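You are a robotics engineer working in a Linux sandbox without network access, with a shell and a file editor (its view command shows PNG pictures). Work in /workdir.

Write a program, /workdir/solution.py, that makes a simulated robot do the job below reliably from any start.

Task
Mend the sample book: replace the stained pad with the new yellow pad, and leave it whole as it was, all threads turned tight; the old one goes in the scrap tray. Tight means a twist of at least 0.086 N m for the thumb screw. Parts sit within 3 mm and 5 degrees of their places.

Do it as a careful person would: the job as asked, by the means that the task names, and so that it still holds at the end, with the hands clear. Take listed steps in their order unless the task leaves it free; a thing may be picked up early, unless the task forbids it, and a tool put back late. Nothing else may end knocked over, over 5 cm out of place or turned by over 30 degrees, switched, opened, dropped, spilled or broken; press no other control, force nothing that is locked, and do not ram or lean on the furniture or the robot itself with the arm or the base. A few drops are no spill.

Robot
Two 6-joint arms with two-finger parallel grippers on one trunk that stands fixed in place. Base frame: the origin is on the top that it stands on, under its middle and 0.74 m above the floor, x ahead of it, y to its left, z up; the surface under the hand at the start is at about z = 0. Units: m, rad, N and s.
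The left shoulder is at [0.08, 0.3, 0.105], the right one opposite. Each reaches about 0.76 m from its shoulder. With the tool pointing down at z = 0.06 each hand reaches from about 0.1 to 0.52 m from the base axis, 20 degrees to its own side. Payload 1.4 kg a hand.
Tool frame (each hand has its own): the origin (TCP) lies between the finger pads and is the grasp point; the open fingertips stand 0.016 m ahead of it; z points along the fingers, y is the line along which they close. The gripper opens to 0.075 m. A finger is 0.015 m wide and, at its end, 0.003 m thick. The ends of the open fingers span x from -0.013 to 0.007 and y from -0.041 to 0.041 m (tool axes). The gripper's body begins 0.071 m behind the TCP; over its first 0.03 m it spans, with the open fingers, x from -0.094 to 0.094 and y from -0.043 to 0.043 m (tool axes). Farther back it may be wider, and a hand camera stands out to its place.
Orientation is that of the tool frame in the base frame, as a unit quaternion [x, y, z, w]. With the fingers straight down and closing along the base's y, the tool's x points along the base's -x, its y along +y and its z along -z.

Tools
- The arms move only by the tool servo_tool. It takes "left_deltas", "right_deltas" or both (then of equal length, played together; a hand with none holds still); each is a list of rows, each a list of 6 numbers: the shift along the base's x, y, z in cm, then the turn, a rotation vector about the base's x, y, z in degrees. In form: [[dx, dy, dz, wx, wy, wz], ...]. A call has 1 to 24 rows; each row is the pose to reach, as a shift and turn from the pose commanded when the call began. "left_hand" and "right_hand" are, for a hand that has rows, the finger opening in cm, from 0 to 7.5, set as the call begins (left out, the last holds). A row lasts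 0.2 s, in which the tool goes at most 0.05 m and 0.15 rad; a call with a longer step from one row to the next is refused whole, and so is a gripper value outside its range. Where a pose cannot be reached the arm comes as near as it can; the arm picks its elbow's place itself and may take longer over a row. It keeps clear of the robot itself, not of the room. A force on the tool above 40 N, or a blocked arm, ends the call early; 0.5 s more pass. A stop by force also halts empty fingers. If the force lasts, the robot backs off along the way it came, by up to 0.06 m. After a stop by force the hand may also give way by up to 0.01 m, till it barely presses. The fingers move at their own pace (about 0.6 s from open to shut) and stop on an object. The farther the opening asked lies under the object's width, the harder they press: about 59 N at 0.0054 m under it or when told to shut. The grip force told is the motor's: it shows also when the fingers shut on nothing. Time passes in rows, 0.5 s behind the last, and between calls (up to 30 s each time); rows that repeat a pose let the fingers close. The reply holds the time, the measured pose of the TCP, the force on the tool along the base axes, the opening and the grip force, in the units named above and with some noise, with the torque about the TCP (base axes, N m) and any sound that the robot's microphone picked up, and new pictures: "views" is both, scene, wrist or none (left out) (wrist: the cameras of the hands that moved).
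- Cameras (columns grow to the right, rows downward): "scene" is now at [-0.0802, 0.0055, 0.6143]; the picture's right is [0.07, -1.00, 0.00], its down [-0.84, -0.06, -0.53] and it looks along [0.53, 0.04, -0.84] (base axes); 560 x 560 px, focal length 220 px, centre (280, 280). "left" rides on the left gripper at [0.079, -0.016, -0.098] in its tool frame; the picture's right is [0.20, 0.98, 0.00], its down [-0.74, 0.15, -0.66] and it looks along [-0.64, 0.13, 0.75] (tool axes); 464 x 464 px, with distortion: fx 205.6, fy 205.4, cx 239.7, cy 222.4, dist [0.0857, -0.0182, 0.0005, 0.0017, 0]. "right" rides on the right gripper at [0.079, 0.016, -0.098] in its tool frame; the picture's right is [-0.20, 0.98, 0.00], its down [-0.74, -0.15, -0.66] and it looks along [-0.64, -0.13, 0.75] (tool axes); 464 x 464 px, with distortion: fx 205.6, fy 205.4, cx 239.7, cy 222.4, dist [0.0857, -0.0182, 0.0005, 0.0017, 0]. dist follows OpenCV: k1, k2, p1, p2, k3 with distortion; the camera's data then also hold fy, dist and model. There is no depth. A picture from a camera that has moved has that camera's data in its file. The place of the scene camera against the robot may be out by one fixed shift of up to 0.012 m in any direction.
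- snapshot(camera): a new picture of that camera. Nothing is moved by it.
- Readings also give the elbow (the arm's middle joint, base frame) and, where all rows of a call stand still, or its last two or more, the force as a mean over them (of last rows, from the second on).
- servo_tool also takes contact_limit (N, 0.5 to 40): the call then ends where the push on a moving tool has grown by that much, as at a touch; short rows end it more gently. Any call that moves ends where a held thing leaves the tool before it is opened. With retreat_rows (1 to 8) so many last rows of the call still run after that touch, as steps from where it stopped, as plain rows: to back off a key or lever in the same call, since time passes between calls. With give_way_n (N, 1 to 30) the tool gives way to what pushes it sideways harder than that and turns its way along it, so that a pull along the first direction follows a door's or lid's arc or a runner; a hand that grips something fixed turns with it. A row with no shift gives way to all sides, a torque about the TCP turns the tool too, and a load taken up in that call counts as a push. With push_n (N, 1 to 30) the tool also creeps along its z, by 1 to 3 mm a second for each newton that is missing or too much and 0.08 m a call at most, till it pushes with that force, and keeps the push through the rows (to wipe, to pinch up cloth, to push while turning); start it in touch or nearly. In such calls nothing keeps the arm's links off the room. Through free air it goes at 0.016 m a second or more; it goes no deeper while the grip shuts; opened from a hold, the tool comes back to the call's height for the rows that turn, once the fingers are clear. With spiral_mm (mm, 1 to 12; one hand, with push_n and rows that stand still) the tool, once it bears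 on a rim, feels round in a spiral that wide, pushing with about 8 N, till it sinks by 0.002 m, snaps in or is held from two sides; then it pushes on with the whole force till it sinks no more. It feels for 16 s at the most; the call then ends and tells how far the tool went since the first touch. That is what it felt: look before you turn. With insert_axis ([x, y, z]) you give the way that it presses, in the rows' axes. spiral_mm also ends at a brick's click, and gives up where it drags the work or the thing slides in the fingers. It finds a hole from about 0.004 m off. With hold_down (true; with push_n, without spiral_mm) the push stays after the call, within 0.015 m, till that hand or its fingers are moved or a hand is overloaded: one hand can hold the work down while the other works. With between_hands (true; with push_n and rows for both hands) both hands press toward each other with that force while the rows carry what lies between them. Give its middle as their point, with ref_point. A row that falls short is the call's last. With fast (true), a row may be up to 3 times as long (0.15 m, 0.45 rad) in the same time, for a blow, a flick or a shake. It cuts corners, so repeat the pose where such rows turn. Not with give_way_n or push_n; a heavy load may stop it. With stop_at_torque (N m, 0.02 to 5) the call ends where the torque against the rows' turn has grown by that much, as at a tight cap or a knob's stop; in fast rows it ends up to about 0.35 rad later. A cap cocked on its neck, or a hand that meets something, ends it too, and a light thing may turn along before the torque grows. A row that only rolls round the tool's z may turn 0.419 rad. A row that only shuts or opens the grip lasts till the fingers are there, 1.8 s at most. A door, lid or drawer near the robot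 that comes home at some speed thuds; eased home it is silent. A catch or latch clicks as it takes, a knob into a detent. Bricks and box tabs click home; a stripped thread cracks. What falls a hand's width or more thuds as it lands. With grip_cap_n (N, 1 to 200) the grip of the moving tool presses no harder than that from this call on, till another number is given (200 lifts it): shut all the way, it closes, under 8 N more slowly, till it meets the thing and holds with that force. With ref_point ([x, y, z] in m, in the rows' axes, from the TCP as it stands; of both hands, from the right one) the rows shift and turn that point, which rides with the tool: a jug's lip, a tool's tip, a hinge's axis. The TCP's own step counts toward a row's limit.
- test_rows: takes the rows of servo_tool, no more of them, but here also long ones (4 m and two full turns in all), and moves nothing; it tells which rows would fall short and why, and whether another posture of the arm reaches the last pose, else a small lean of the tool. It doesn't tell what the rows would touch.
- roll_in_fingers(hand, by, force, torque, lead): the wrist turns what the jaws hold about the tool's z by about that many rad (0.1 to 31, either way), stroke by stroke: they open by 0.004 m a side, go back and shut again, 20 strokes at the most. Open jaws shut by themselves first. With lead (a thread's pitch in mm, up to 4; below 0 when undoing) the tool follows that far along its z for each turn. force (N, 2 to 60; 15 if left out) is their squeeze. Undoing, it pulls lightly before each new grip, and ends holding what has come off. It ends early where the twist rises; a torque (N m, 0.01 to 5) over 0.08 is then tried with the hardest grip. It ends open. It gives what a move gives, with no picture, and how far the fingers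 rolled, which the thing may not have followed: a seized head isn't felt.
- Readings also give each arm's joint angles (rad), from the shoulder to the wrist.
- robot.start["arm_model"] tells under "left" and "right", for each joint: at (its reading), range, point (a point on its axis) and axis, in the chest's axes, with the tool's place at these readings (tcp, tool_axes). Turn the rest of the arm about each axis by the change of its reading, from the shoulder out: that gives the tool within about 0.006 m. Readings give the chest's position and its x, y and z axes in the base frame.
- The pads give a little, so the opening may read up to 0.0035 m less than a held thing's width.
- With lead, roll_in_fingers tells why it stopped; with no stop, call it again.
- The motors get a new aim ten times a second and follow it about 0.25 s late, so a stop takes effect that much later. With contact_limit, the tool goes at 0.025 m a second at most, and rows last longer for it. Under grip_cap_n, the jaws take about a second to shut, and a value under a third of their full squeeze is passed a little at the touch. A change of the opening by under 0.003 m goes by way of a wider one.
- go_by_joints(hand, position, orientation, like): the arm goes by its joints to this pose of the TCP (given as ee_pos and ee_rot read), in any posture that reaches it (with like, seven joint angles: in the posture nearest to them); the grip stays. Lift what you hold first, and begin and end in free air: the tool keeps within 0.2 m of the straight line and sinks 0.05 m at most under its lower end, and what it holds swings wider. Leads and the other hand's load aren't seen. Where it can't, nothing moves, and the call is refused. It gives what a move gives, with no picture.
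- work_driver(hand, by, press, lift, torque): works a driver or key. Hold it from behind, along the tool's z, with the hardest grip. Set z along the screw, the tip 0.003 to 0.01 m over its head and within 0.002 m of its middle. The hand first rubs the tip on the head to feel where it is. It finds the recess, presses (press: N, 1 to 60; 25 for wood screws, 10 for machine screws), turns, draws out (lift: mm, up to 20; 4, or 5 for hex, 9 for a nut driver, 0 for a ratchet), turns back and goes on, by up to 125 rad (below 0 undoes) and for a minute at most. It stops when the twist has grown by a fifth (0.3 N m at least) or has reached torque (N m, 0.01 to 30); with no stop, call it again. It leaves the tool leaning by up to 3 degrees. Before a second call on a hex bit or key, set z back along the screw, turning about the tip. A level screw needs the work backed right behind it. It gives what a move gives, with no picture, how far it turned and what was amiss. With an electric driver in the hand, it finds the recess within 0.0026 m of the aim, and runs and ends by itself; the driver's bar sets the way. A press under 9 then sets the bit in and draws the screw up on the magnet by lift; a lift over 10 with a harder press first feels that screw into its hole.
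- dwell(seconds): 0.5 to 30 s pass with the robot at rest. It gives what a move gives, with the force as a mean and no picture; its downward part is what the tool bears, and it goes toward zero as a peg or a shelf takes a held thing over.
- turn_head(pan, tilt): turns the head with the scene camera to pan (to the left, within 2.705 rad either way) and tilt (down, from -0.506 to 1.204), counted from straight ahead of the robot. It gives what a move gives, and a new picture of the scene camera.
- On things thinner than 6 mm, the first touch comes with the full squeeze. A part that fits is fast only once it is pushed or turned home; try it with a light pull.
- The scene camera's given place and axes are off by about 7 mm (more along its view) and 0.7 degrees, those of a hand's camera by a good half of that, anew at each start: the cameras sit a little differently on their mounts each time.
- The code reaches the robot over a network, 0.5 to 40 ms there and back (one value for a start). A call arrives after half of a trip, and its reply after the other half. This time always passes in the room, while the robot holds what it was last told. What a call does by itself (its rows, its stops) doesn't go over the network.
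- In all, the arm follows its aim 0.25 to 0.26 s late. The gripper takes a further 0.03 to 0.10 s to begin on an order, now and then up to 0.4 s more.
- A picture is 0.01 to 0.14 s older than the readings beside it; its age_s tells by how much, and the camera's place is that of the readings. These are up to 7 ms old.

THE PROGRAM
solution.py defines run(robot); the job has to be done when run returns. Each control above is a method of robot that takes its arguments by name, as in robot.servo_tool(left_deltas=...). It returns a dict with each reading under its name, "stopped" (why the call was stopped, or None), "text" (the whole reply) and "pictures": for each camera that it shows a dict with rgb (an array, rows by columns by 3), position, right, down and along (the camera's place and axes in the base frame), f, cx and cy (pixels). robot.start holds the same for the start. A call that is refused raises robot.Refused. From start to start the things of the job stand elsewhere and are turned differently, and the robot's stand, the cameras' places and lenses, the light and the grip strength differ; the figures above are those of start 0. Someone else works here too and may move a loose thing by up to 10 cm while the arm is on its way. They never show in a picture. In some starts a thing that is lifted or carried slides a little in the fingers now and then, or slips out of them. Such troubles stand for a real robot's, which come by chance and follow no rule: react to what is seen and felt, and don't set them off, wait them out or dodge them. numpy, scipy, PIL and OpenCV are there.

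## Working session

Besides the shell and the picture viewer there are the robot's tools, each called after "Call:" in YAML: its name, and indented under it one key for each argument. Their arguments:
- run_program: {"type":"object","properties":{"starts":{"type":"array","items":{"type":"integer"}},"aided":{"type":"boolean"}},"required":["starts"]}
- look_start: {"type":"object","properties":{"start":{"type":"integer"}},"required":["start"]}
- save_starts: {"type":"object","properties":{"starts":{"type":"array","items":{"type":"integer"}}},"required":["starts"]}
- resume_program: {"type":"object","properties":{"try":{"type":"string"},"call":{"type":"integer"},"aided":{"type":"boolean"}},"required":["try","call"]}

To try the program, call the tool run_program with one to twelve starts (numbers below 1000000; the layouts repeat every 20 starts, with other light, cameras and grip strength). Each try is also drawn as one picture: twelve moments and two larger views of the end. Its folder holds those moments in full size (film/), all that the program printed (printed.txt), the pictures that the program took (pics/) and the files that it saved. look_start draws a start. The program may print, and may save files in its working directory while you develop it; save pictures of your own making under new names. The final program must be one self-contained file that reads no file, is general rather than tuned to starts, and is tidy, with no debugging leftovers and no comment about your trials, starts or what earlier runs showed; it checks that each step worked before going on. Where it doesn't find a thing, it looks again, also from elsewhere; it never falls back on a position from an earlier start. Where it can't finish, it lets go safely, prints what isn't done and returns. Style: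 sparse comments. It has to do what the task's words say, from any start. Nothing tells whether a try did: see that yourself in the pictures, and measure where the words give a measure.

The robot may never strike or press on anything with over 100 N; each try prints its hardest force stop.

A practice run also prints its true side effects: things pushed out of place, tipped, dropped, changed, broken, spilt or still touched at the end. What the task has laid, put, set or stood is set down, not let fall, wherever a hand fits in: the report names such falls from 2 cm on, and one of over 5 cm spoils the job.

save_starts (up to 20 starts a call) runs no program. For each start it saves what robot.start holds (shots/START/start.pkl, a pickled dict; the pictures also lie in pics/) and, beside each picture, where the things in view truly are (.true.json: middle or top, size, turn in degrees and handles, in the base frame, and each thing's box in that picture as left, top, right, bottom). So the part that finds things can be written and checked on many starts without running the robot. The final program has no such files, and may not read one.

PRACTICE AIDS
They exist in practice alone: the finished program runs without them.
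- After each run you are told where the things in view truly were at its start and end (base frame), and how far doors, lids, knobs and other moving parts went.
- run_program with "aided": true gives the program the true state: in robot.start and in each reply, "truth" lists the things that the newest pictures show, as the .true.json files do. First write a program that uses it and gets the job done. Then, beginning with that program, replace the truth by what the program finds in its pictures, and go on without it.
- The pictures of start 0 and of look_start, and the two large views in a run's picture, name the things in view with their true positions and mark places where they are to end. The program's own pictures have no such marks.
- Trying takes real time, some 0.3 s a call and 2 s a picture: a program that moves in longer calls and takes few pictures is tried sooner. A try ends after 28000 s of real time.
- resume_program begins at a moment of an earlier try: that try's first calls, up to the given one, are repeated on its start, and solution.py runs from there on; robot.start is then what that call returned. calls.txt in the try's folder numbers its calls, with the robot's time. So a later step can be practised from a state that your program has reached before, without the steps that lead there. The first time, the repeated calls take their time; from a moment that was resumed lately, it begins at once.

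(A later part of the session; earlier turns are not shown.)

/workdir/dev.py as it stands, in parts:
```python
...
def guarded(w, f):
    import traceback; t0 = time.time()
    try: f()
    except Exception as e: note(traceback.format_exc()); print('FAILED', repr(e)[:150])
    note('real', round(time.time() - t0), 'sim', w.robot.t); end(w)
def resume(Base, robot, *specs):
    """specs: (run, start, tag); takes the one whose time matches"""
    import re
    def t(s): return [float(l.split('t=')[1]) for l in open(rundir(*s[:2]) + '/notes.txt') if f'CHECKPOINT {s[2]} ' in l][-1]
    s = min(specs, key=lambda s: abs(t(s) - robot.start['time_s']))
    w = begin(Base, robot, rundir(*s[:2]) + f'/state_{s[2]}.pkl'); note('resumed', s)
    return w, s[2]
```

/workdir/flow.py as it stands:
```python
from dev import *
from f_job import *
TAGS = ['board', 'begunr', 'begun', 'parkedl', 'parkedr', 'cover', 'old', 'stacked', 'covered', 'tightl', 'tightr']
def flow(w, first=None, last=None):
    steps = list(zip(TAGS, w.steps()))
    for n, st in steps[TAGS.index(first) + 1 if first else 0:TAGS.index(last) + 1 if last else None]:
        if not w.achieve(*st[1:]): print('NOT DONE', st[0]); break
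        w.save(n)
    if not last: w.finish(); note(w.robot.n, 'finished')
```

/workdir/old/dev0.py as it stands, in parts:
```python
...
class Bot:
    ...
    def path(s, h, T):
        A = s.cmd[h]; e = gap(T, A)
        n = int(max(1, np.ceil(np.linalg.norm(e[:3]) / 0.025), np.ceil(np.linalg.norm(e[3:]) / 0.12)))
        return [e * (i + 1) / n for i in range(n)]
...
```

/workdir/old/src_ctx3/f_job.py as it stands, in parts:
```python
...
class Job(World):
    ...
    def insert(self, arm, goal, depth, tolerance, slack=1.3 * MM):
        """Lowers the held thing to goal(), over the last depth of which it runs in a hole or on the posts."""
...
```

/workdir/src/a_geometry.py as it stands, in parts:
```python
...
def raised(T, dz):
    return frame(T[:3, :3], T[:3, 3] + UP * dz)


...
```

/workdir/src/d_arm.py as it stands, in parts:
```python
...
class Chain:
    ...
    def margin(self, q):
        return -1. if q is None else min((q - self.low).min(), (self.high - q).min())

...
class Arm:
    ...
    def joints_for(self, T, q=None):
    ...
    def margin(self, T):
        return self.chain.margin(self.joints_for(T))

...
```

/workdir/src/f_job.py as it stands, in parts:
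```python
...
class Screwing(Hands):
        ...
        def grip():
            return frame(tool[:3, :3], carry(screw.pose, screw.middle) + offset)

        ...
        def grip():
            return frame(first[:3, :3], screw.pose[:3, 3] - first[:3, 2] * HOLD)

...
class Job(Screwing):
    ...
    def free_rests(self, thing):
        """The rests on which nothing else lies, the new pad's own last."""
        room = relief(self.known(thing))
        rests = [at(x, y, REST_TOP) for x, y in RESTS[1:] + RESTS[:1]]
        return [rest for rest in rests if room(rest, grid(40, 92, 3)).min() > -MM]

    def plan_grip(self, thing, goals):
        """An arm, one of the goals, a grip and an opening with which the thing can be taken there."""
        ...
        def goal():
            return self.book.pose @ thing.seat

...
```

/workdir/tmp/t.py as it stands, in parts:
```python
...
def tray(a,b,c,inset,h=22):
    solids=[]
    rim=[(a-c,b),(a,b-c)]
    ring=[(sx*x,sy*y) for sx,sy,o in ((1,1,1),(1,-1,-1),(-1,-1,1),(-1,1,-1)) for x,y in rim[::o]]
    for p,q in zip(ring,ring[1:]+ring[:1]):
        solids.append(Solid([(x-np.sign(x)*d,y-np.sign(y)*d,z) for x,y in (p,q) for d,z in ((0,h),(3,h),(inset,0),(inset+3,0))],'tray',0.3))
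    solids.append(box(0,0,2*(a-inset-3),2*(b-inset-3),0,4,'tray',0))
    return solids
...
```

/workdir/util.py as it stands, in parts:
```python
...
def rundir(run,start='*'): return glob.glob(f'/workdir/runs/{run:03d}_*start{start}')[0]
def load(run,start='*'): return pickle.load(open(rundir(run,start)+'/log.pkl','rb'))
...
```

```bash
cd /workdir; sed -n 1,400p src/f_job.py
```

```text
from e_world import *
# ---------------------------------------------------------------- the job

CLEAR = 92 * MM             # height of the TCP at which the empty fingers pass over everything
CARRY = 54 * MM             # height of the underside of a carried thing
HOLD = 21.5 * MM            # of the TCP over the collar of a gripped screw
SQUEEZE = 26                # N; the fingers slip on a screw's head at about 0.011 N m for each newton
TIGHT = 0.12                # N m over the wrist's own friction
FIRST_TURN, LAST_TURNS = 100 * DEG, 25 * DEG
ROUGH, FINE = (1.2, 1.2, 2, 2, 2, 4), (0.3, 0.3, 1.5, 1.5, 1.5, 0.2)
LOOKOUTS = list(product((-60, 70), (-230, -80, 80, 230)))
# where a hole is sought in turn (mm along and across the camera's view, which judges distance worst)
AIMS = np.array([(0, 0), (8, 0), (-8, 0), (0, 7), (0, -7), (15, 0), (-15, 0), (8, 8), (-8, -8), (8, -8), (-8, 8),
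                 (22, 0), (-22, 0)]) / 10
CLEARINGS = [(-80, 50), (-80, -50), (70, 135), (70, -135)]


def screw_grip(screw, yaw):
    return frame(pointing(yaw), screw.pose[:3, 3] + UP * HOLD)


def flat_grip(side, lean, low, along=0.):
    """The tool in the frame of a pad or cover, gripping across it with the fingertips low over its underside."""
    R = pointing(side * np.pi / 2, lean)
    tips = np.array([[5 * MM, 0, TIP], [-8 * MM, 0, TIP]]) @ R.T
    return frame(R, [0, along - (R @ [-3 * MM, 0, 12 * MM])[1], low - tips[:, 2].min()])


def cheapest(options, works):
    """Of (cost, *option) tuples, the cheapest option that works, or None."""
    return next((option for _, *option in sorted(options, key=lambda o: o[0]) if works(*option)), None)


class Hands(World):
    """Moving, gripping and searching, whatever the thing."""

    def travel(self, arm, T, height=CLEAR, **options):
        """Goes up to this height, across, and down to T."""
        arm.rise(height - 3 * MM - arm.tool[2, 3], 0.01)
        arm.glide(raised(T, max(height - T[2, 3], 0)), 0.025, **options)
        if T[2, 3] < height:
            arm.glide(T, 0.01)

    def withdraw(self, arm):
        if not arm.away:
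            home = carry(self.base, np.array([0.27, arm.side * 0.35, 0.13]))
            self.travel(arm, frame(pointing(heading(self.base)), home), 0.105)
            arm.away = True

    def use(self, arm):
        """Clears the way for this arm."""
        self.withdraw(self.right if arm is self.left else self.left)
        arm.away = False
        return arm

    def begin(self, arm):
        """Finds the mount of the hand's camera and the arm's errors, on the way to the book."""
        self.use(arm).anchor()
        self.look(arm)
        for x, y, z, yaw in ((0, 190, 120, 20), (-20, 130, 110, 70), (0, 90, 110, 30)):
            arm.glide(frame(pointing(-arm.side * yaw * DEG), np.array([x, arm.side * y, z]) * MM))
            self.look(arm, empty=True)
        return self.board.seen > 0.5

    def survey(self, thing, spot):
        """Clues to a thing in pictures of a spot from three sides."""
        spot = np.r_[np.clip(spot, [-0.13, -0.33], [0.09, 0.33]), CLEAR]
        arm, clues = self.use(self.left if spot[1] > -0.02 else self.right), []
        for yaw in arm.bearing(spot) + arm.side * np.array([-60, 0, 60]) * DEG:
            self.travel(arm, frame(pointing(yaw), spot), opening=0.075)
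            view = self.look(arm)
            clues.append(Clue(view, self.known() + view.hands, thing))
        return clues

    def locate(self, thing):
        """Finds a thing that is lost, first where it was last, then all over the board."""
        if not thing.lost:
            return
        is_screw, last = thing in self.screws, thing.pose[:2, 3]
        seat = thing.on_post(THREAD) if is_screw else thing.seat
        seats = [raised(self.book.pose @ seat, dz * MM) for dz in ((0, 4, -3) if is_screw else (0,))]
        places, room = seats + ([thing.hole] if is_screw else []), relief(self.known())
        for spot in [last, *sorted(np.array(LOOKOUTS) * MM, key=lambda spot: np.linalg.norm(spot - last))]:
            for _ in range(2):
                clues = self.survey(thing, spot)
                pose = hunt(clues, thing, room, places, self.luck)
                evidence = [] if pose is None else np.concatenate([clue.evidence(pose) for clue in clues])
                found = np.sum(evidence) > max(0.3 * np.count_nonzero(evidence), 200 if is_screw else 4000)
                self.hunted(clues, thing, pose, evidence)
                if not found or np.linalg.norm(pose[:2, 3] - spot) < 0.06:
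                    break
                spot = pose[:2, 3]
            if found:
                thing.pose, thing.lost, thing.sought, thing.holder = pose, False, True, None
                if any(pose is place for place in seats):
                    self.seat(thing, seat)
                return
        raise Trouble(f'the {thing.name} was not found')

    def lose(self, thing, why):
        thing.lost, thing.holder = True, None
        raise Trouble(f'the {thing.name} {why}')

    def shows(self, view, thing):
        """Whether the look has found the thing, by its edges or, since a screw's are faint, by its colour."""
        if thing not in self.screws:
            return thing.seen > (0.08 if thing is self.tray else 0.3)
        evidence = Clue(view, self.known(thing) + view.hands, thing).evidence(thing.pose)
        self.debug(f'shows {thing.seen:.2f} {evidence.sum():.0f}/{np.count_nonzero(evidence)}', thing, thing.pose)
        return thing.seen > 0.3 or evidence.sum() > max(0.5 * np.count_nonzero(evidence), 60)

    def confirm(self, view, thing):
        """Gives up a thing that the look did not show, unless a search has only just found it there."""
        sought, thing.sought = thing.sought, False
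        if not sought and not self.shows(view, thing):
            self.lose(thing, 'is not in its place')

    def mind_book(self):
        """Looks at the book from above and, if it has ridden up on its brackets, slides it back between them."""
        arm, book, grip = self.use(self.left), self.book, flat_grip(-1, 0, 27 * MM)
        for _ in range(6):
            self.travel(arm, frame(grip[:3, :3], UP * CLEAR), opening=0.075)
            self.look(arm, {book: ASKEW})
            self.debug('book', book, np.eye(4))
            if within(book.pose, np.eye(4), (3, 3, 1.9, 9, 9, 1.3)):
                break
            self.look(arm, {book: ASKEW})
            if relief(self.known())(book.pose @ grip, hand_points(68 * MM, 0.075)).min() < 0:
                break
            arm.glide(book.pose @ grip, 0.006)
            self.look(arm, {book: ASKEW})
            arm.trim(book.pose @ grip, ROUGH)
            arm.fingers(0, grip_cap_n=self.squeeze)
            self.look(arm, {book: ASKEW})
            self.debug('book gripped', book, np.eye(4))
            # a little past its place, for the posts have play in the pads
            past = moved(np.eye(4), gap(book.pose, np.eye(4)) * [-0.4, -0.4, 0, 0, 0, -0.4]) @ inv(book.pose) @ arm.tool
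            arm.glide(past, 0.001)
            arm.trim(past, (0.8, 0.8, 5, 3, 3, 0.5), tries=6)
            arm.press(2 * MM)
            self.let_go(arm)
            book.pose = np.eye(4)
        book.pose, self.jostled = at(*book.pose[:2, 3] / MM, 0, heading(book.pose)), True
        self.look(arm)

    def close_on(self, arm, thing, pose, tolerance, loose=None):
        """Brings the open fingers to pose(), which may change with each look, and shuts them."""
        for _ in range(4):
            self.look(arm, loose)
            if within(pose(), arm.tool, 1.5 * np.array(tolerance)):
                break
            if arm.trim(pose(), tolerance) and tolerance is ROUGH:
                break
        arm.fingers(0, grip_cap_n=self.squeeze)
        self.jostled = thing.holder is self.book
        if not -4 * MM < arm.opening - thing.width < 2 * MM:
            self.lose(thing, 'is not between the fingers as it should be')

    def hold(self, arm, thing):
        """Notes that the thing now rides in the fingers, which have centred and squared it."""
        grip = inv(arm.tool) @ thing.pose
        if thing not in self.screws:
            R = align(grip[:3, 0], grip[:3, 0] * [0, 1, 0]) @ grip[:3, :3]
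        elif abs(grip[1, 2]) < 0.35:
            R = align(grip[:3, 2], grip[:3, 2] * [1, 0, 1]) @ grip[:3, :3]
        else:
            R = grip[:3, :3]
        arm.held, arm.span, thing.holder = thing, arm.opening, None
        arm.grip = frame(R, carry(grip, thing.middle) * [1, 0, 1] - R @ thing.middle)

    def let_go(self, arm, spare=16 * MM):
        if arm.held:
            arm.play([arm.q])
        arm.held = None
        arm.fingers(arm.opening + spare)

    def offer(self, arm, goal, depth, tolerance, aim):
        """Brings the held thing over goal(), off by aim, and lowers it till it bears on a rim or has run the last
        depth of its way in a hole or on the posts. Returns the height that is left."""
        thing = arm.held
        ends = np.array([(0, 0, -SHANK)] if thing in self.screws else [(x, y, 0) for x, y in POSTS]) * MM
        key, hover = frame(p=ends.mean(0)), (5 if thing in self.screws else 3) * MM
        ahead = (goal() @ inv(arm.grip))[:3, 0] * [1, 1, 0]
        shift = (aim + [-0.15 if thing in self.screws else 0.35, 0]) @ [ahead, np.cross(UP, ahead)] * MM

        def height():
            return (carry(thing.pose, ends) - carry(goal(), ends))[:, 2].max()

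        arm.rise(depth + hover - height(), 0.003)
        for _ in range(5):
            self.look(arm)
            tool, J, _ = arm.model(arm.q)
            way = (lever((thing.pose @ key)[:3, 3] - tool[:3, 3]) @ J)[:3, 1]
            above = frame(p=shift + UP * depth + way / way[2] * hover) @ goal() @ key
            if within(above, thing.pose @ key, 1.3 * np.array(tolerance)):
                break
            if not within(above, thing.pose @ key, (4, 4, 4, 4, 4, 8)):
                arm.glide(raised(above, MM) @ inv(arm.grip @ key), 0.004)
            arm.trim(above, tolerance, arm.grip @ key)
        self.debug('above', thing, goal())
        if not within(above, thing.pose @ key, (4, 4, 4, 5, 5, 20)):
            raise Trouble(f'the {thing.name} could not be brought over its place')
        arm.press(height() - depth + min(depth, 4 * MM) + 3 * MM)
        self.jostled = True
        self.debug('pressed', thing, goal())
        if 2 * MM < height() < depth - MM:
            arm.glide(raised(goal(), -2 * MM) @ inv(arm.grip), 0.002)
        self.look(arm)
        self.debug('down', thing, goal())
        return height()


class Screwing(Hands):
    """The thumb screws: out of the posts, into the block, and back."""

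    def swing_room(self, arm, screw):
        """The yaws between which the hand can turn about the screw's post."""
        top = screw.on_post(THREAD)[:3, 3] + UP * HOLD
        yaws = arm.bearing(top) + np.arange(-100, 101, 10) * DEG
        good = np.r_[0, [arm.margin(frame(pointing(yaw), top)) > 0.04 for yaw in yaws], 0]
        runs = np.flatnonzero(np.diff(good)).reshape(-1, 2)
        if not len(runs):
            return 0., 0.
        first, last = runs[np.diff(runs).argmax()]
        return yaws[first], yaws[last - 1]

    def arm_for(self, screw):
        """The arm that turns this screw best, and the yaws between which it does."""
        arm, low, high = max(((arm, *self.swing_room(arm, screw)) for arm in self.arms),
                             key=lambda option: option[2] - option[1] + 0.15 * option[0].side)
        if high - low < 30 * DEG:
            raise Trouble(f'the {screw.name} is out of reach')
        return self.use(arm), low, high

    def swing(self, arm, tool, centre, angle, rise, step):
        """Turns the hand from the pose tool about the upright through centre."""
        path = [arm.q]
        for t in np.linspace(0, 1, int(abs(angle) / step) + 3)[1:]:
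            T = frame(rot(UP * angle * t), centre + UP * rise * t) @ frame(p=-centre) @ tool
            path.append(arm.eased(T, path[-1], 0.02))
        arm.follow(path[1:], fast=True)

    def regrip(self, arm, screw, yaw, tolerance=ROUGH):
        """Brings the open hand round a screw in its post to this yaw, and grips it."""
        centre = screw.pose[:3, 3]
        if arm.opening < 0.03:
            self.let_go(arm)
        if np.linalg.norm(arm.tool[:3, 3] - centre - UP * HOLD) < 8 * MM:
            now = arm.bearing(centre)
            now += (heading(arm.tool) - now) % (2 * np.pi) - np.pi
            self.swing(arm, raised(screw_grip(screw, now), 2 * MM), centre, yaw - now, -2 * MM, 0.3)
        else:
            self.travel(arm, raised(screw_grip(screw, yaw), 22 * MM), opening=0.04)
            self.look(arm)
            arm.glide(screw_grip(screw, yaw), 0.008)
        self.close_on(arm, screw, lambda: screw_grip(screw, yaw), tolerance)

    def turn(self, arm, screw, yaw, angle):
        """Turns the gripped screw from this yaw of the hand, pressing on it lightly."""
        turns, (aside, _, ahead) = angle / (2 * np.pi), (inv(arm.tool) @ screw.pose)[:3, 3]
        tool = frame(pointing(yaw), screw.pose[:3, 3]) @ frame(p=[-aside, 0, 2 * MM - ahead])
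        self.swing(arm, tool, screw.pose[:3, 3], angle, PITCH * turns, 0.22)
        self.seat(screw, screw.on_post(screw.turns + turns))

    def is_fast(self, arm, screw, seat):
        """Pulls lightly at the held screw. If the book follows, sets it back and lets go of the screw."""
        book, start, pulled = self.book.pose, arm.tool[2, 3], 0
        for pull in (3.6 * MM, 1.5 * MM, 1.5 * MM):
            before = arm.tool[2, 3]
            arm.rise(pull, slack=0.4 * MM)
            pulled += arm.tool[2, 3] - before
            view = self.look(arm, {self.book: ASKEW})
            follows, self.book.pose = carry(self.book.pose, seat[:3, 3])[2] - seat[2, 3], book
            self.debug(f'lifted {pulled * 1000:.1f} {(arm.tool[2, 3] - start) * 1000:.1f} follows {follows * 1000:.1f}', screw, book)
            if view.seen > TRUSTED and pulled > 3.1 * MM and follows < 0.6 * MM:
                return False
            if follows > 1.4 * MM:
                break
        arm.press(arm.tool[2, 3] - start + MM)
        self.let_go(arm)
        self.seat(screw, seat)
        return True

    def unscrew(self, screw):
        """Turns the screw out, and returns the arm that holds it."""
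        arm, low, high = self.arm_for(screw)
        # the strokes without a test end short of the thread's end, so the screw is never left loose in the post
        safe = 2 * np.pi * (THREAD - screw.turns) - 30 * DEG
        count = int(np.ceil(safe / (high - low)))
        for _ in range(count):
            self.regrip(arm, screw, low)
            self.turn(arm, screw, low, safe / count)
        for _ in range(int(2 * np.pi * (THREAD + 1) / (high - low))):
            self.regrip(arm, screw, low, (0.6, 0.6, 1.5, 1.5, 1.5, 4))
            self.turn(arm, screw, low, high - low)
            self.look(arm)
            self.hold(arm, screw)
            if not self.is_fast(arm, screw, screw.seat):
                return arm
        raise Trouble(f'the {screw.name} would not come out')

    def parking_grip(self, arm, screw, grip):
        """The tool that holds a screw, gripped so, as upright in its hole as the reach allows; None if it cannot."""
        room, hand, mouth = relief(self.known(screw)), hand_points(screw.width, 0.04), screw.hole[:3, 3]
        bearing, slant, options = arm.bearing(mouth), np.arctan2(-grip[0, 2], -grip[2, 2]), []
        leans = {np.clip(slant, -limit, limit) for limit in np.array([36, 28, 20]) * DEG}
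        for outward, lean, yaw in product(range(0, 13, 2), leans, [*range(60, 111, 10), *range(-110, -59, 10)]):
            R = rot(rot(UP * bearing) @ [0, -outward * DEG, 0]) @ pointing(bearing + yaw * DEG, lean)
            tool = frame(R, mouth - R @ grip[:3, 3])
            if tilt(tool @ grip) < 15 * DEG and room(tool, hand).min() > 0:
                margin = arm.margin(raised(tool, (SHANK + 5) * MM))
                options.append((tilt(tool @ grip) / DEG - 10 * min(margin, 0.3) + 3 * (yaw < 0), tool, margin))
        return (cheapest(options, lambda tool, margin: margin > 0.08) or [None])[0]

    def convey(self, arm, above):
        """Carries the held screw between its post and the block, to the pose above."""
        screw, height = arm.held, CARRY + SHANK * MM
        arm.rise(min(height - screw.pose[2, 3], 12 * MM))
        R = max(screw.pose, above, key=lambda pose: pose[0, 3])[:3, :3]
        way = frame(R, (screw.pose[:3, 3] + above[:3, 3]) / 2 * [1, 1, 0] + UP * height)
        arm.glide(way @ inv(arm.grip), 0.015)
        arm.glide(above @ inv(arm.grip), 0.01)

    def park(self, arm, from_post):
        """Stands the held screw in its hole of the block, or else lays it down for a better grip."""
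        screw = arm.held
        tool = self.parking_grip(arm, screw, arm.grip)
        if tool is None:
            return self.lay_down(arm)
        R = (tool @ arm.grip)[:3, :3]
        goal = frame(R, screw.hole[:3, 3] + R @ UP * SHANK * MM * 0.7 * [1, 1, 0])
        if from_post:
            self.convey(arm, raised(goal, (SHANK + 6) * MM))
        else:
            self.travel(arm, raised(goal, (SHANK + 7) * MM) @ inv(arm.grip))
        for aim in 1.5 * AIMS[:9]:
            left = self.offer(arm, lambda: goal, SHANK * MM, (0.5, 0.5, 1.5, 3, 3, 10), aim)
            if left < 4 * MM:
                break
            # the touch on the block tells how low the screw hangs in the fingers
            arm.grip = inv(arm.tool) @ raised(screw.pose, 0.7 * (SHANK * MM - left))
        else:
            return self.lay_down(arm)
        self.let_go(arm)
        screw.pose = screw.hole
        arm.rise(15 * MM)
        shown = self.shows(self.look(arm, {screw: ASKEW}), screw)
        self.debug('parked', screw, screw.hole)
        if not shown or not within(screw.pose, screw.hole, (4, 4, 3.5, 12, 12, 180)):
            self.lose(screw, 'does not stand in the block')
        screw.pose = at(*screw.pose[:2, 3] / MM, BLOCK_TOP)

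    def lay_down(self, arm):
        """Lays the held screw on its side in a free place, where it can be gripped well."""
        screw, options = arm.held, []
        room, hand = relief(self.known(screw)), hand_points(arm.opening, arm.opening + 12 * MM)
        for spot in (at(x, y, BOARD_TOP) for x, y in CLEARINGS):
            if room(spot, grid(28, 28, 2)).min() < -MM:
                continue
            bearing = arm.bearing(spot[:3, 3])
            for yaw, lean in product(range(-100, 101, 20), range(-30, 37, 6)):
                tool = frame(pointing(bearing + yaw * DEG, lean * DEG), spot[:3, 3])
                tool = raised(tool, -room(tool @ arm.grip, screw.skin).min())
                pose, drop = tool @ arm.grip, max(MM - room(tool, hand).min(), 0)
                cost = (abs(tilt(pose) / DEG - 51) + 30 * abs(pose[:2, 2] @ [np.cos(bearing), np.sin(bearing)])
                        + 4 * drop / MM + 50 * np.linalg.norm(pose[:3, 3] - screw.pose[:3, 3]))
                options.append((cost, raised(tool, drop)))
        best = cheapest(options, lambda tool: arm.reaches(tool, raised(tool, 30 * MM)))
        if not best:
            raise Trouble(f'there is no place to lay the {screw.name} down')
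        self.travel(arm, raised(best[0], 12 * MM))
        self.look(arm)
        arm.glide(raised(best[0], -MM), 0.003)
        self.let_go(arm, 12 * MM)
        screw.lost = True
        arm.rise(20 * MM)

    def pick_up(self, screw):
        """Grips a screw that lies about, as nearly from the top of its head as can be, and returns the arm."""
        room, axis, middle = relief(self.known(screw)), screw.pose[:3, 2], carry(screw.pose, screw.middle)
        hands, options = {opening: hand_points(screw.width, opening) for opening in (0.04, 0.034, 0.029)}, []
        for yaw, lean in product(np.arctan2(axis[1], axis[0]) + np.arange(24) * 15 * DEG, range(-32, 39, 4)):
            R = pointing(yaw, lean * DEG)
            _, skew, along = np.abs(axis @ R) * [1, 1, np.sign(-axis @ R[:, 2])]
            for arm, up, opening in product(self.arms, range(7), hands):
                cost = np.arccos(along.clip(-1, 1)) / DEG + 3 * up + (0.04 - opening) / MM + 100 * skew + 200 * (skew > 0.3)
                cost += 3 * (arm is not (self.left if middle[1] > 0 else self.right))
                if skew < 0.3 or (lean == 0 and opening > 0.03):
                    options.append((cost, arm, frame(R, middle + UP * up * MM - R @ [-1.5 * MM, 0, 11 * MM]), opening))
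        best = cheapest(options, lambda arm, tool, opening: room(tool, hands[opening]).min() > 0.5 * MM
                        and arm.reaches(tool, raised(tool, 25 * MM)))
        if not best:
            self.lose(screw, 'lies where the fingers cannot get at it')
        arm, tool, opening = best
        offset = tool[:3, 3] - middle

        def grip():
            return frame(tool[:3, :3], carry(screw.pose, screw.middle) + offset)

        self.travel(self.use(arm), raised(tool, 25 * MM), opening=opening)
```

```bash
cd /workdir; sed -n 400,710p src/f_job.py
```

```text
        self.travel(self.use(arm), raised(tool, 25 * MM), opening=opening)
        self.look(arm, {screw: SHIFTED})
        arm.glide(raised(grip(), 2 * MM), 0.005)
        self.close_on(arm, screw, grip, (0.7, 0.7, 0.8, 2, 2, 3))
        self.look(arm)
        self.hold(arm, screw)
        self.debug(f'picked up, slant {np.arctan2(-arm.grip[0, 2], -arm.grip[2, 2]) / DEG:.0f} skew {arm.grip[1, 2]:.2f}', screw, np.eye(4))
        arm.rise(20 * MM)
        return arm

    def take_out(self, screw):
        """Brings the screw a step nearer to standing in the block, and tells whether it stands there."""
        def parked():
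            return not screw.lost and not screw.holder and within(screw.pose, screw.hole, (4, 4, 1, 1, 1, 180))

        self.locate(screw)
        self.mind_book()
        if screw.holder:
            self.park(self.unscrew(screw), True)
        elif not parked():
            self.park(self.pick_up(screw), False)
        return parked()

    def start(self, screw):
        """Takes the screw from the block to its post, and tells whether its thread has taken."""
        if not self.take_out(screw):
            return False
        arm, low, high = self.arm_for(screw)
        first = self.parking_grip(arm, screw, inv(frame(pointing(0.), UP * HOLD)))
        if first is None:
            raise Trouble(f'the {screw.name} is out of reach')

        def grip():
            return frame(first[:3, :3], screw.pose[:3, 3] - first[:3, 2] * HOLD)

        self.travel(arm, raised(grip(), 12 * MM), opening=0.04)
        self.confirm(self.look(arm, {screw: SHIFTED}), screw)
        arm.glide(grip(), 0.005)
        self.close_on(arm, screw, grip, (0.6, 0.6, 1, 1.5, 1.5, 4))
        self.look(arm)
        self.debug('gripped', screw, np.eye(4))
        self.hold(arm, screw)
        seat = screw.on_post(THREAD, high + heading(frame(pointing(0.)) @ arm.grip))
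        depth = (POST_TOP + SHANK) * MM - seat[2, 3]
        self.convey(arm, raised(self.book.pose @ seat, 10 * MM))
        self.save('over' + screw.name[0])
        for _ in range(4):
            aim = AIMS[screw.offers % len(AIMS)]
            left = self.offer(arm, lambda: self.book.pose @ seat, depth, (0.3, 0.3, 1.5, 1.5, 1.5, 5), aim)
            screw.offers += 1
            self.swing(arm, raised(arm.tool, -6 * MM), carry(screw.pose, -UP * SHANK * MM), -FIRST_TURN, 0, 0.22)
            self.look(arm)
            self.debug('turned', screw, self.book.pose @ seat)
            if self.is_fast(arm, screw, screw.on_post(THREAD - FIRST_TURN / (2 * np.pi))):
                return True
            if left > depth + 2 * MM:       # a touch this high shows that the screw has slid down in the fingers
                arm.grip = inv(arm.tool) @ raised(screw.pose, depth - left)
        self.park(arm, True)
        return False

    def screw_in(self, screw):
        """Runs the screw down in long strokes, then in short ones until the wrist feels it tight."""
        screw.started = screw.started and screw.holder or self.start(screw)
        if not screw.started:
            return False
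        self.save('in' + screw.name[0])
        arm, low, high = self.arm_for(screw)
        free, twists = 2 * np.pi * screw.turns - 40 * DEG, [0.08]
        count = int(np.ceil(free / (high - low)))
        for _ in range(count):
            self.regrip(arm, screw, high)
            self.turn(arm, screw, high, -free / count)
            twists.append(arm.twist)
            self.debug(f'twist {arm.twist}', screw, self.book.pose)
        yaw, felt = low, 0
        for stroke in range(60):
            if yaw - LAST_TURNS < low:
                yaw, self.squeeze = high, SQUEEZE * (1 if stroke < 30 else 1.5)
                self.regrip(arm, screw, yaw)
            self.turn(arm, screw, yaw, -LAST_TURNS)
            yaw -= LAST_TURNS
            felt = felt + 1 if arm.twist > np.median(twists) + TIGHT else 0
            self.debug(f'short twist {arm.twist}', screw, self.book.pose)
            if felt == 2:
                break
        self.let_go(arm)
        self.squeeze = SQUEEZE
        arm.rise(15 * MM)
        self.seat(screw, screw.on_post(0))
        self.look(arm, {screw: SUNK})
        self.debug('tight', screw, self.book.pose)
        proud = screw.pose[2, 3] - COVER_TOP * MM
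        if felt < 2 or proud > 2.8 * MM:
            screw.started = False
            self.seat(screw, screw.on_post(proud / PITCH))
            raise Trouble(f'the {screw.name} did not turn down tight')
        return True


class Job(Screwing):
    """The pads and the cover, and the job as a whole."""

    def __init__(self, robot):
        super().__init__(robot)
        self.squeeze = SQUEEZE

    def free_rests(self, thing):
        """The rests on which nothing else lies, the new pad's own last."""
        room = relief(self.known(thing))
        rests = [at(x, y, REST_TOP) for x, y in RESTS[1:] + RESTS[:1]]
        return [rest for rest in rests if room(rest, grid(40, 92, 3)).min() > -MM]

    def plan_grip(self, thing, goals):
        """An arm, one of the goals, a grip and an opening with which the thing can be taken there."""
        room, options = relief(self.known(thing)), []
        hands = {opening: hand_points(thing.width, opening)
                 for opening in (0.075, thing.width + 10 * MM, thing.width + 6 * MM)}
        parting = hand_points(thing.width, thing.width + 8 * MM)
        lows = np.array((-3, -1, 0.7) if thing is self.cover else (3, 4.5)) * MM

        def strain(arm, pose, grip):
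            """A nearly straight arm is unsteady, which matters most at the posts."""
            q = arm.joints_for(pose @ grip)
            return 200 if q is None else (80 if np.linalg.norm(pose[:2, 3]) < 0.02 else 25) * max(1.15 - q[2], 0)

        for arm, side, lean, along in product(self.arms, (-1, 1), range(0, 28, 3), (0, -12, 12, -24, 24, -40, 40)):
            grips = [flat_grip(side, lean * DEG, low, along * MM) for low in lows]
            base = lean + abs(along) + (side == arm.side) + 8 * (arm is self.right) + strain(arm, thing.pose, grips[0])
            for k, goal in enumerate(goals if base < 200 else []):
                cost = base + 60 * k + strain(arm, goal, grips[0])
                options += [(cost + 8 * i + 6 * j, arm, goal, grip, opening)
                            for (i, grip), (j, opening) in product(enumerate(grips), enumerate(hands))]

        def works(arm, goal, grip, opening):
            return (room(thing.pose @ grip, hands[opening]).min() > 0.5 * MM and room(goal @ grip, parting).min() > 0
                    and arm.reaches(*(raised(pose, height) @ grip for pose in (thing.pose, goal)
                                      for height in (0, CARRY + 3 * MM - pose[2, 3]))))

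        return cheapest(options, works) or self.lose(thing, 'lies where the fingers cannot get at it')

    def pick(self, thing, goals):
        """Grips a pad or the cover and carries it over one of the goals; returns the arm and that goal."""
        arm, goal, grip, opening = self.plan_grip(thing, goals)
        loose = None if thing.holder else {thing: SHIFTED}
        self.travel(self.use(arm), thing.pose @ raised(grip, 22 * MM), opening=opening)
        self.confirm(self.look(arm, loose), thing)
        self.debug(f'found {thing.seen:.2f}', thing, np.eye(4))
        arm.glide(thing.pose @ grip, 0.006)
        self.close_on(arm, thing, lambda: thing.pose @ grip, (0.7, 1.5, 0.9, 1.5, 1, 0.7), loose)
        self.look(arm, loose)
        self.hold(arm, thing)
        self.bring(arm, goal)
        return arm, goal

    def bring(self, arm, goal):
        """Lifts the held pad or cover and carries it, level, over goal."""
        thing = arm.held
        arm.rise(CARRY - carry(thing.pose, thing.skin)[:, 2].min(), 0.003)
        self.jostled = True
        self.look(arm)
        self.debug('lifted', thing, np.eye(4))
        arm.glide(raised(goal, CARRY - goal[2, 3]) @ inv(arm.grip), 0.02)

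    def put_down(self, arm, goal):
        thing = arm.held
        self.look(arm)
        arm.glide(raised(goal, 8 * MM) @ inv(arm.grip), 0.006)
        self.look(arm)
        arm.trim(raised(goal, 6 * MM), (1.5, 1.5, 3, 1, 1, 1), arm.grip)
        arm.glide(raised(goal, -2.5 * MM) @ inv(arm.grip), 0.002)
        self.look(arm)
        self.debug('down', thing, goal)
        self.let_go(arm, 10 * MM)
        arm.rise(25 * MM)
        self.look(arm, {thing: ASKEW})
        self.debug(f'set {thing.seen:.2f}', thing, goal)
        if thing.seen < 0.3 or not within(thing.pose, goal, (10, 10, 3.5, 3, 6, 8)):
            self.lose(thing, 'does not lie where it was put')
        thing.pose = at(*thing.pose[:2, 3] / MM, goal[2, 3] / MM, heading(thing.pose))

    def take_off_cover(self):
        self.locate(self.cover)
        self.mind_book()
        self.put_down(*self.pick(self.cover, self.free_rests(self.cover)))
        return True

    def locate_tray(self):
        """Checks the tray's place with the head's camera and, if it has changed, finds it closely with a hand's."""
        for arm in self.arms:
            self.withdraw(arm)
        view, tray = View(self.call('snapshot', camera='scene')['pictures']['scene']), self.tray
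        view.pose = self.overview
        pose = self.find_tray(view, grid(126, 126, 3), range(-45, 46, 5))
        self.debug('scene tray', tray, pose)
        if tray.lost or not within(pose, tray.pose, (12, 12, 1, 1, 1, 8)):
            tray.pose, tray.lost = pose, True
            self.travel(self.use(self.right), frame(pointing(90 * DEG), pose[:3, 3] + [0, 0.02, 0.11]), opening=0.075)
            tray.pose = self.find_tray(self.look(self.right), grid(16, 16, 1), range(-8, 9))
            tray.lost, tray.sought = False, True

    def scrap(self):
        """Lays the stained pad in the tray."""
        def floor():
            return raised(self.tray.pose, (TRAY_FLOOR - BOARD_TOP) * MM)

        self.locate_tray()
        self.locate(self.old)
        if within(inv(floor()) @ self.old.pose, np.eye(4), (18, 16, 3, 3, 6, 15)):
            return True
        self.mind_book()
        arm, _ = self.pick(self.old, [floor()])
        self.confirm(self.look(arm, {self.tray: SHIFTED}), self.tray)
        self.debug(f'tray {self.tray.seen:.2f}', self.tray, np.eye(4))
        self.put_down(arm, floor())
        return False

    def stack(self, thing):
        """Threads the new pad or the cover on the posts."""
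        self.locate(thing)
        if thing.holder:
            return True

        def goal():
            return self.book.pose @ thing.seat

        self.mind_book()
        arm, _ = self.pick(thing, [goal()])
        self.save('over' + thing.name[0])
        depth = POST_TOP * MM - thing.seat[2, 3]
        if all(self.offer(arm, goal, depth, FINE, aim) > 2.2 * MM for aim in AIMS[:9]):
            raise Trouble(f'the {thing.name} would not go on the posts')
        self.let_go(arm, 12 * MM)
        self.seat(thing, thing.seat)
        arm.rise(20 * MM)
        self.look(arm, {thing: ASKEW})
        self.debug(f'stacked {thing.seen:.2f}', thing, goal())
        if thing.seen < 0.3 or not within(thing.pose, goal(), (3, 3, 2.8, 2.6, 3.2, 2.5)):
            self.lose(thing, 'does not sit on the posts')
        return True

    def free_hand(self, arm):
        """Puts away what a hand still holds after a trouble."""
        thing = arm.held
        if thing in self.screws:
            if within(thing.pose, self.book.pose @ thing.on_post(THREAD), (3, 3, 5, 15, 15, 180)):
                arm.press(thing.pose[2, 3] - thing.on_post(THREAD)[2, 3] + 2 * MM)
                self.let_go(arm)
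                thing.lost = True
            else:
                self.lay_down(arm)
        elif thing:
            rests = [rest for rest in self.free_rests(thing) if arm.reaches(rest @ inv(arm.grip))]
            if not rests:
                raise Trouble(f'there is no free rest for the {thing.name}')
            rest = min(rests, key=lambda rest: np.linalg.norm(rest[:3, 3] - thing.pose[:3, 3]))
            self.bring(arm, rest)
            self.put_down(arm, rest)
        elif arm.squeeze > 8 and arm.opening > 3 * MM:
            self.let_go(arm, 10 * MM)

    def achieve(self, step, *arguments):
        """Repeats a step until it tells that it is done."""
        for _ in range(25):
            try:
                for arm in self.arms:
                    self.free_hand(arm)
                if step(*arguments):
                    return True
            except Trouble as trouble:
                print(f'Trouble: {trouble}.')
        return False

    def lower_and_open(self, arm):
        if arm.held:
            arm.press(relief(self.known(arm.held))(arm.held.pose, arm.held.skin).min())
            self.let_go(arm, 10 * MM)

    def finish(self):
        for arm, action in product(self.arms, (self.free_hand, self.lower_and_open, self.withdraw)):
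            try:
                action(arm)
            except Trouble as trouble:
                print(f'Trouble: {trouble}.')

    def steps(self):
        return [('find the work board', self.find_board),
                *((f'calibrate the {arm.name} arm', self.begin, arm) for arm in (self.right, self.left)),
                *((f'take out the {screw.name}', self.take_out, screw) for screw in self.screws),
                ('take off the cover', self.take_off_cover),
                ('put the stained pad in the scrap tray', self.scrap),
                ('put on the new pad', self.stack, self.new),
                ('put on the cover', self.stack, self.cover),
                *((f'turn the {screw.name} tight', self.screw_in, screw) for screw in self.screws)]


def run(robot):
    job = Job(robot)
    steps = job.steps()
    while steps and job.achieve(*steps[0][1:]):
        steps.pop(0)
    job.finish()
    print('Not done: ' + '; '.join(step[0] for step in steps) + '.' if steps else 'The sample book is mended.')
```

```bash
cd /workdir; cat > tmp/pg.py <<'E'
import sys,time; sys.path.insert(0,'/workdir')
from off import *
for s in (0,3,9,7,11,15):
    w=pickle.load(open(rundir(24,s)+'/state_cover.pkl','rb'))
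    out=[]
    def show(thing,goals):
        t=time.time(); arm,goal,grip,op=w.plan_grip(thing,goals)
        q1,q2=arm.joints_for(thing.pose@grip),arm.joints_for(goal@grip)
        out.append(f"{thing.name[:5]} {arm.name[0]} lean {np.degrees(np.arcsin(grip[1,2])):.0f} y {grip[1,3]*1e3:.0f} elb {q1[2]:.2f},{q2[2]:.2f} m {arm.chain.margin(q1):.2f},{arm.chain.margin(q2):.2f} {time.time()-t:.0f}s")
    seat=w.old.pose
    show(w.old,[raised(w.tray.pose,.004)]); w.old.pose=raised(w.tray.pose,.004); show(w.new,[seat]); w.new.pose=seat; rest=w.cover.pose; show(w.cover,[at(0,0,43)]); w.new.pose=at(-60,225,20); w.old.pose=seat; w.cover.pose=at(0,0,43); show(w.cover,w.free_rests(w.cover))
    print(s,' | '.join(out))
E
python tmp/pg.py; cat tmp/n.sh tmp/s.py; cat off.py util.py
```

```text
0 stain r lean 3 y -4 elb 1.12,2.18 m 0.28,0.60 4s | new p l lean 0 y 3 elb 2.31,1.39 m 0.62,0.43 4s | cover l lean 0 y 3 elb 2.01,1.38 m 0.65,0.42 4s | cover l lean 0 y 3 elb 1.38,2.01 m 0.42,0.65 13s
3 stain r lean 0 y -3 elb 1.35,2.25 m 0.33,0.58 4s | new p l lean -3 y 4 elb 2.20,1.13 m 0.60,0.31 3s | cover l lean -3 y 4 elb 1.90,1.13 m 0.59,0.30 4s | cover l lean -3 y 4 elb 1.13,1.89 m 0.30,0.59 12s
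9 stain l lean -18 y 7 elb 1.80,0.99 m 0.64,0.49 4s | new p l lean 0 y 3 elb 2.30,1.54 m 0.54,0.38 4s | cover l lean 0 y 3 elb 1.97,1.53 m 0.55,0.37 4s | cover l lean 0 y 3 elb 1.53,1.97 m 0.37,0.55 12s
7 stain l lean -6 y 4 elb 1.78,0.93 m 0.51,0.28 3s | new p l lean 0 y 3 elb 2.32,1.72 m 0.42,0.44 3s | cover l lean 0 y 3 elb 1.99,1.71 m 0.42,0.43 3s | cover l lean 0 y 3 elb 1.71,2.00 m 0.43,0.42 9s
11 stain l lean -3 y 4 elb 1.95,1.04 m 0.56,0.33 3s | new p l lean 0 y 3 elb 2.49,1.91 m 0.44,0.52 4s | cover l lean 0 y 3 elb 2.23,1.90 m 0.44,0.51 4s | cover l lean 0 y 3 elb 1.90,2.23 m 0.51,0.44 10s
15 stain r lean 0 y -3 elb 1.32,2.33 m 0.35,0.60 4s | new p l lean 0 y 3 elb 2.39,1.51 m 0.50,0.35 3s | cover l lean 0 y 3 elb 2.12,1.50 m 0.56,0.34 4s | cover l lean 0 y 3 elb 1.50,2.11 m 0.34,0.56 12s
#!/bin/bash
# run start from to [nolooks]
d=$(ls -d runs/$(printf %03d $1)_*start$2)
awk -v a=$3 -v b=$4 '$1>=a && $1<=b' $d/notes.txt | sed 's/ work:/ /; s/ \(stai\|new \|scra\):[0-9]*\/[0-9.]*//g; s/  */ /g; s/\[ /[/g' | if [ -n "$5" ]; then grep -v " look "; else cat; fi | cut -c1-150
import sys,re,glob
run=int(sys.argv[1])
for d in sorted(glob.glob(f'/workdir/runs/{run:03d}_*'),key=lambda s:int(s.split('start')[-1])):
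    row=[]; na=0; last=0
    for l in open(d+'/notes.txt'):
        if ' above ' in l: na+=1
        m=re.match(r'(\d+) CHECKPOINT (\w+)',l)
        if m:
            row.append(f'{m[2]}:{int(m[1])-last}'+(f'/{na}' if na else '')); na=0; last=int(m[1])
    print(d.split('start')[-1].rjust(3),' '.join(row), f'+{na}' if na else '')
"""offline tools on recorded looks"""
import sys; sys.path.insert(0,'/workdir')
from util import *
from f_job import *
def looks(run,start): return [L for f in sorted(glob.glob(rundir(run,start)+'/looks*.pkl')) for L in pickle.load(open(f,'rb'))]
def mkview(L,key='cam'):
    T=L[key]
    v=View(dict(rgb=cv2.imdecode(L['png'],1),f=L['f'][0],fy=L['f'][1],cx=L['centre'][0]+.5,cy=L['centre'][1]+.5,dist=L['dist'],right=T[:3,0],down=T[:3,1],along=T[:3,2],position=T[:3,3]))
    return v
def scene(L):
    bs=[make_board(),make_book(),make_pad('stained pad',np.eye(4)),make_pad('new pad',np.eye(4)),make_cover(np.eye(4)),make_tray(np.eye(4)),*map(Screw,('left thumb screw','right thumb screw'),POSTS,PARKING)]
    for b,p in zip(bs,L['post']): b.pose=p[1]; b.cov=p[2]
    return bs
def wire(v,bodies,X,half,z,col=(0,255,255)):
    c=v.pixel(np.array(X)*MM); x0,y0=(c-half).astype(int)
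    im=cv2.warpAffine(v.rgb,np.array([[1/z,0,x0+.5/z-.5],[0,1/z,y0+.5/z-.5]]),(2*half*z,2*half*z),flags=cv2.INTER_CUBIC|cv2.WARP_INVERSE_MAP).clip(0,255).astype(np.uint8)
    for b in bodies:
        eye=carry(inv(b.pose),v.pose[:3,3])
        for s in b.solids:
            front=(s.planes[:,:3]@eye+s.planes[:,3]>0)[s.sides].any(1)
            for e in s.ends[front]:
                n=int(np.linalg.norm(e[1]-e[0])/.0015)+2
                if n>200: continue
                P=v.pixel(carry(b.pose,np.linspace(e[0],e[1],n)))
                for p in ((P-[x0,y0]+.5)*z-.5):
                    if 0<=p[0]<im.shape[1] and 0<=p[1]<im.shape[0]: cv2.circle(im,tuple(np.round(p*16).astype(int)),12,col,-1,cv2.LINE_AA,4)
    return im
def refit(L,stages=NEAR):
    """repeats a look from its result, with the recorded covariances"""
    v=mkview(L); bs=scene(L); hand=make_hand(v.pose@inv(L['mount']),L['opening'],1.2)
    held=[b for b in bs if b.name==L['held']]
    fit(v,L['cov']+1e-10*np.eye(6),bs+[hand],bs,[hand]+held,0,stages)
    return v,bs,hand
def picfile(run,start,n):
    """the picture that call n took"""
    fs=sorted((f for f in glob.glob(rundir(run,start)+'/pics/*.png') if not f.split('/')[-1].startswith('000')),key=lambda f:int(f.split('/')[-1].split('_')[0]))
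    calls=[c[0] for c in load(run,start) if c[1] in ('snapshot','turn_head')]
    return fs[calls.index(n)]
import json
def picview(run,start,n):
    f=picfile(run,start,n); j=json.load(open(f[:-4]+'.json')); j['rgb']=cv2.imread(f)[...,::-1].copy(); return View(j)
import pickle, cv2, numpy as np, glob, sys
sys.path.insert(0,'/workdir/src')
np.set_printoptions(precision=2,suppress=True,linewidth=170)
U=np.repeat([1000,180/np.pi],3)
def rundir(run,start='*'): return glob.glob(f'/workdir/runs/{run:03d}_*start{start}')[0]
def load(run,start='*'): return pickle.load(open(rundir(run,start)+'/log.pkl','rb'))
def mont(ims, n, path='/workdir/tmp/a.png', s=1.0):
    ims=[cv2.resize(i,None,fx=s,fy=s,interpolation=cv2.INTER_CUBIC if s>1 else cv2.INTER_AREA) if s!=1 else i for i in ims]
    h=max(i.shape[0] for i in ims); w=max(i.shape[1] for i in ims)
    ims=[np.pad(i,((0,h-i.shape[0]),(0,w-i.shape[1]),(0,0))) for i in ims]
    while len(ims)%n: ims.append(np.zeros_like(ims[0]))
    cv2.imwrite(path,np.vstack([np.hstack(ims[i:i+n]) for i in range(0,len(ims),n)])[...,::-1])
def draw(view, z=2):
    E=view.edges
    im = cv2.resize(view.rgb.astype(np.uint8), None, fx=z, fy=z, interpolation=cv2.INTER_CUBIC)
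    for uv, f in zip(view.pixel(E['X']), E['found']):
        cv2.circle(im, tuple(np.round(((uv + .5) * z - .5) * 16).astype(int)), 12, (0, 255, 0) if f else (255, 0, 255), -1, cv2.LINE_AA, 4)
    return im
```

```bash
cd /workdir; grep CHECKPOINT runs/024_start11/notes.txt; cat > solution.py <<'E'
import sys; sys.path.insert(0, '/workdir')
from flow import *
def run(robot):
    w, tag = resume(Job, robot, (24, 11, 'old'))
    guarded(w, lambda: flow(w, tag, 'stacked'))
E
```

```text
0 CHECKPOINT board t=0
9 CHECKPOINT begunr t=15
19 CHECKPOINT begun t=34
112 CHECKPOINT parkedl t=206
211 CHECKPOINT parkedr t=394
244 CHECKPOINT cover t=443
299 CHECKPOINT old t=525
316 CHECKPOINT overn t=558
736 CHECKPOINT overn t=1000
1243 CHECKPOINT overn t=1510
1697 CHECKPOINT overn t=1964
2056 CHECKPOINT overn t=2345
2611 CHECKPOINT overn t=2891
3332 CHECKPOINT overn t=3591
3898 CHECKPOINT overn t=4160
4372 CHECKPOINT overn t=4643
4795 CHECKPOINT overn t=5066
5151 CHECKPOINT overn t=5446
5427 CHECKPOINT overn t=5737
5804 CHECKPOINT overn t=6119
6249 CHECKPOINT overn t=6603
6723 CHECKPOINT overn t=7082
7191 CHECKPOINT overn t=7549
8039 CHECKPOINT overn t=8391
```

Call:
resume_program:
  try: "024_start11"
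  call: 299
  aided: true

```text
start 11: the program ran to its end; ended at 618 s after 68 calls; force stops 0; side effects: none; picture: runs/025_start11/film.png
truly, at the start (base frame, m): blue pad middle [0.282, 0.123, 0.02], turned -90.0 degrees; green pad middle [0.282, 0.123, 0.029], turned -90.0 degrees; yellow pad middle [0.222, 0.348, 0.025], turned -90.0 degrees; titled cover middle [0.282, 0.123, 0.045], turned -90.0 degrees; thumb screw middle [0.297, 0.178, 0.049], turned -90.0 degrees; thumb screw middle [0.297, 0.068, 0.049], turned -90.0 degrees; stained pad middle [0.282, 0.123, 0.038], turned -90.0 degrees; scrap tray top [0.227, -0.102, 0.016], turned -90.0 degrees; grey work board middle [0.307, 0.123, 0.012], turned -90.0 degrees; back cover middle [0.282, 0.123, 0.029], turned -90.0 degrees; rag tray middle [0.337, -0.532, 0.007], turned -90.0 degrees; yellow duster middle [0.464, -0.543, 0.024], its own corners [[0.371, -0.515, 0.007], [0.405, -0.565, 0.006], [0.515, -0.621, 0.006], [0.47, -0.442, 0.016]], 25% lying open; scrap tray middle [0.227, -0.102, 0.023], turned -90.0 degrees; blue paste cloth middle [0.232, -0.52, 0.027], its own corners [[0.294, -0.52, 0.015], [0.252, -0.596, 0.006], [0.301, -0.554, 0.006], [0.192, -0.429, 0.001]], 20% lying open; leaflet middle [0.591, 0.016, 0.133], turned -91.0 degrees
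truly, at the end (base frame, m): blue pad middle [0.282, 0.123, 0.021], turned -90.0 degrees; green pad middle [0.282, 0.124, 0.03], turned -91.0 degrees; yellow pad middle [0.282, 0.123, 0.039], turned -91.0 degrees; titled cover middle [0.311, 0.348, 0.022], turned -90.0 degrees; thumb screw middle [0.391, 0.147, 0.027], turned 22.0 degrees; thumb screw middle [0.391, 0.1, 0.027], turned 32.0 degrees; stained pad middle [0.225, -0.103, 0.021], turned -91.0 degrees; scrap tray top [0.227, -0.102, 0.016], turned -90.0 degrees; back cover middle [0.282, 0.123, 0.029], turned -90.0 degrees; grey work board middle [0.307, 0.123, 0.012], turned -90.0 degrees; blue paste cloth middle [0.232, -0.52, 0.027], its own corners [[0.294, -0.52, 0.015], [0.252, -0.596, 0.006], [0.301, -0.554, 0.006], [0.192, -0.429, 0.001]], 20% lying open; rag tray middle [0.337, -0.532, 0.007], turned -90.0 degrees; scrap tray middle [0.227, -0.102, 0.023], turned -90.0 degrees; yellow duster middle [0.464, -0.543, 0.024], its own corners [[0.371, -0.515, 0.007], [0.405, -0.565, 0.006], [0.515, -0.621, 0.006], [0.47, -0.442, 0.016]], 25% lying open; leaflet middle [0.591, 0.016, 0.133], turned -91.0 degrees
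```

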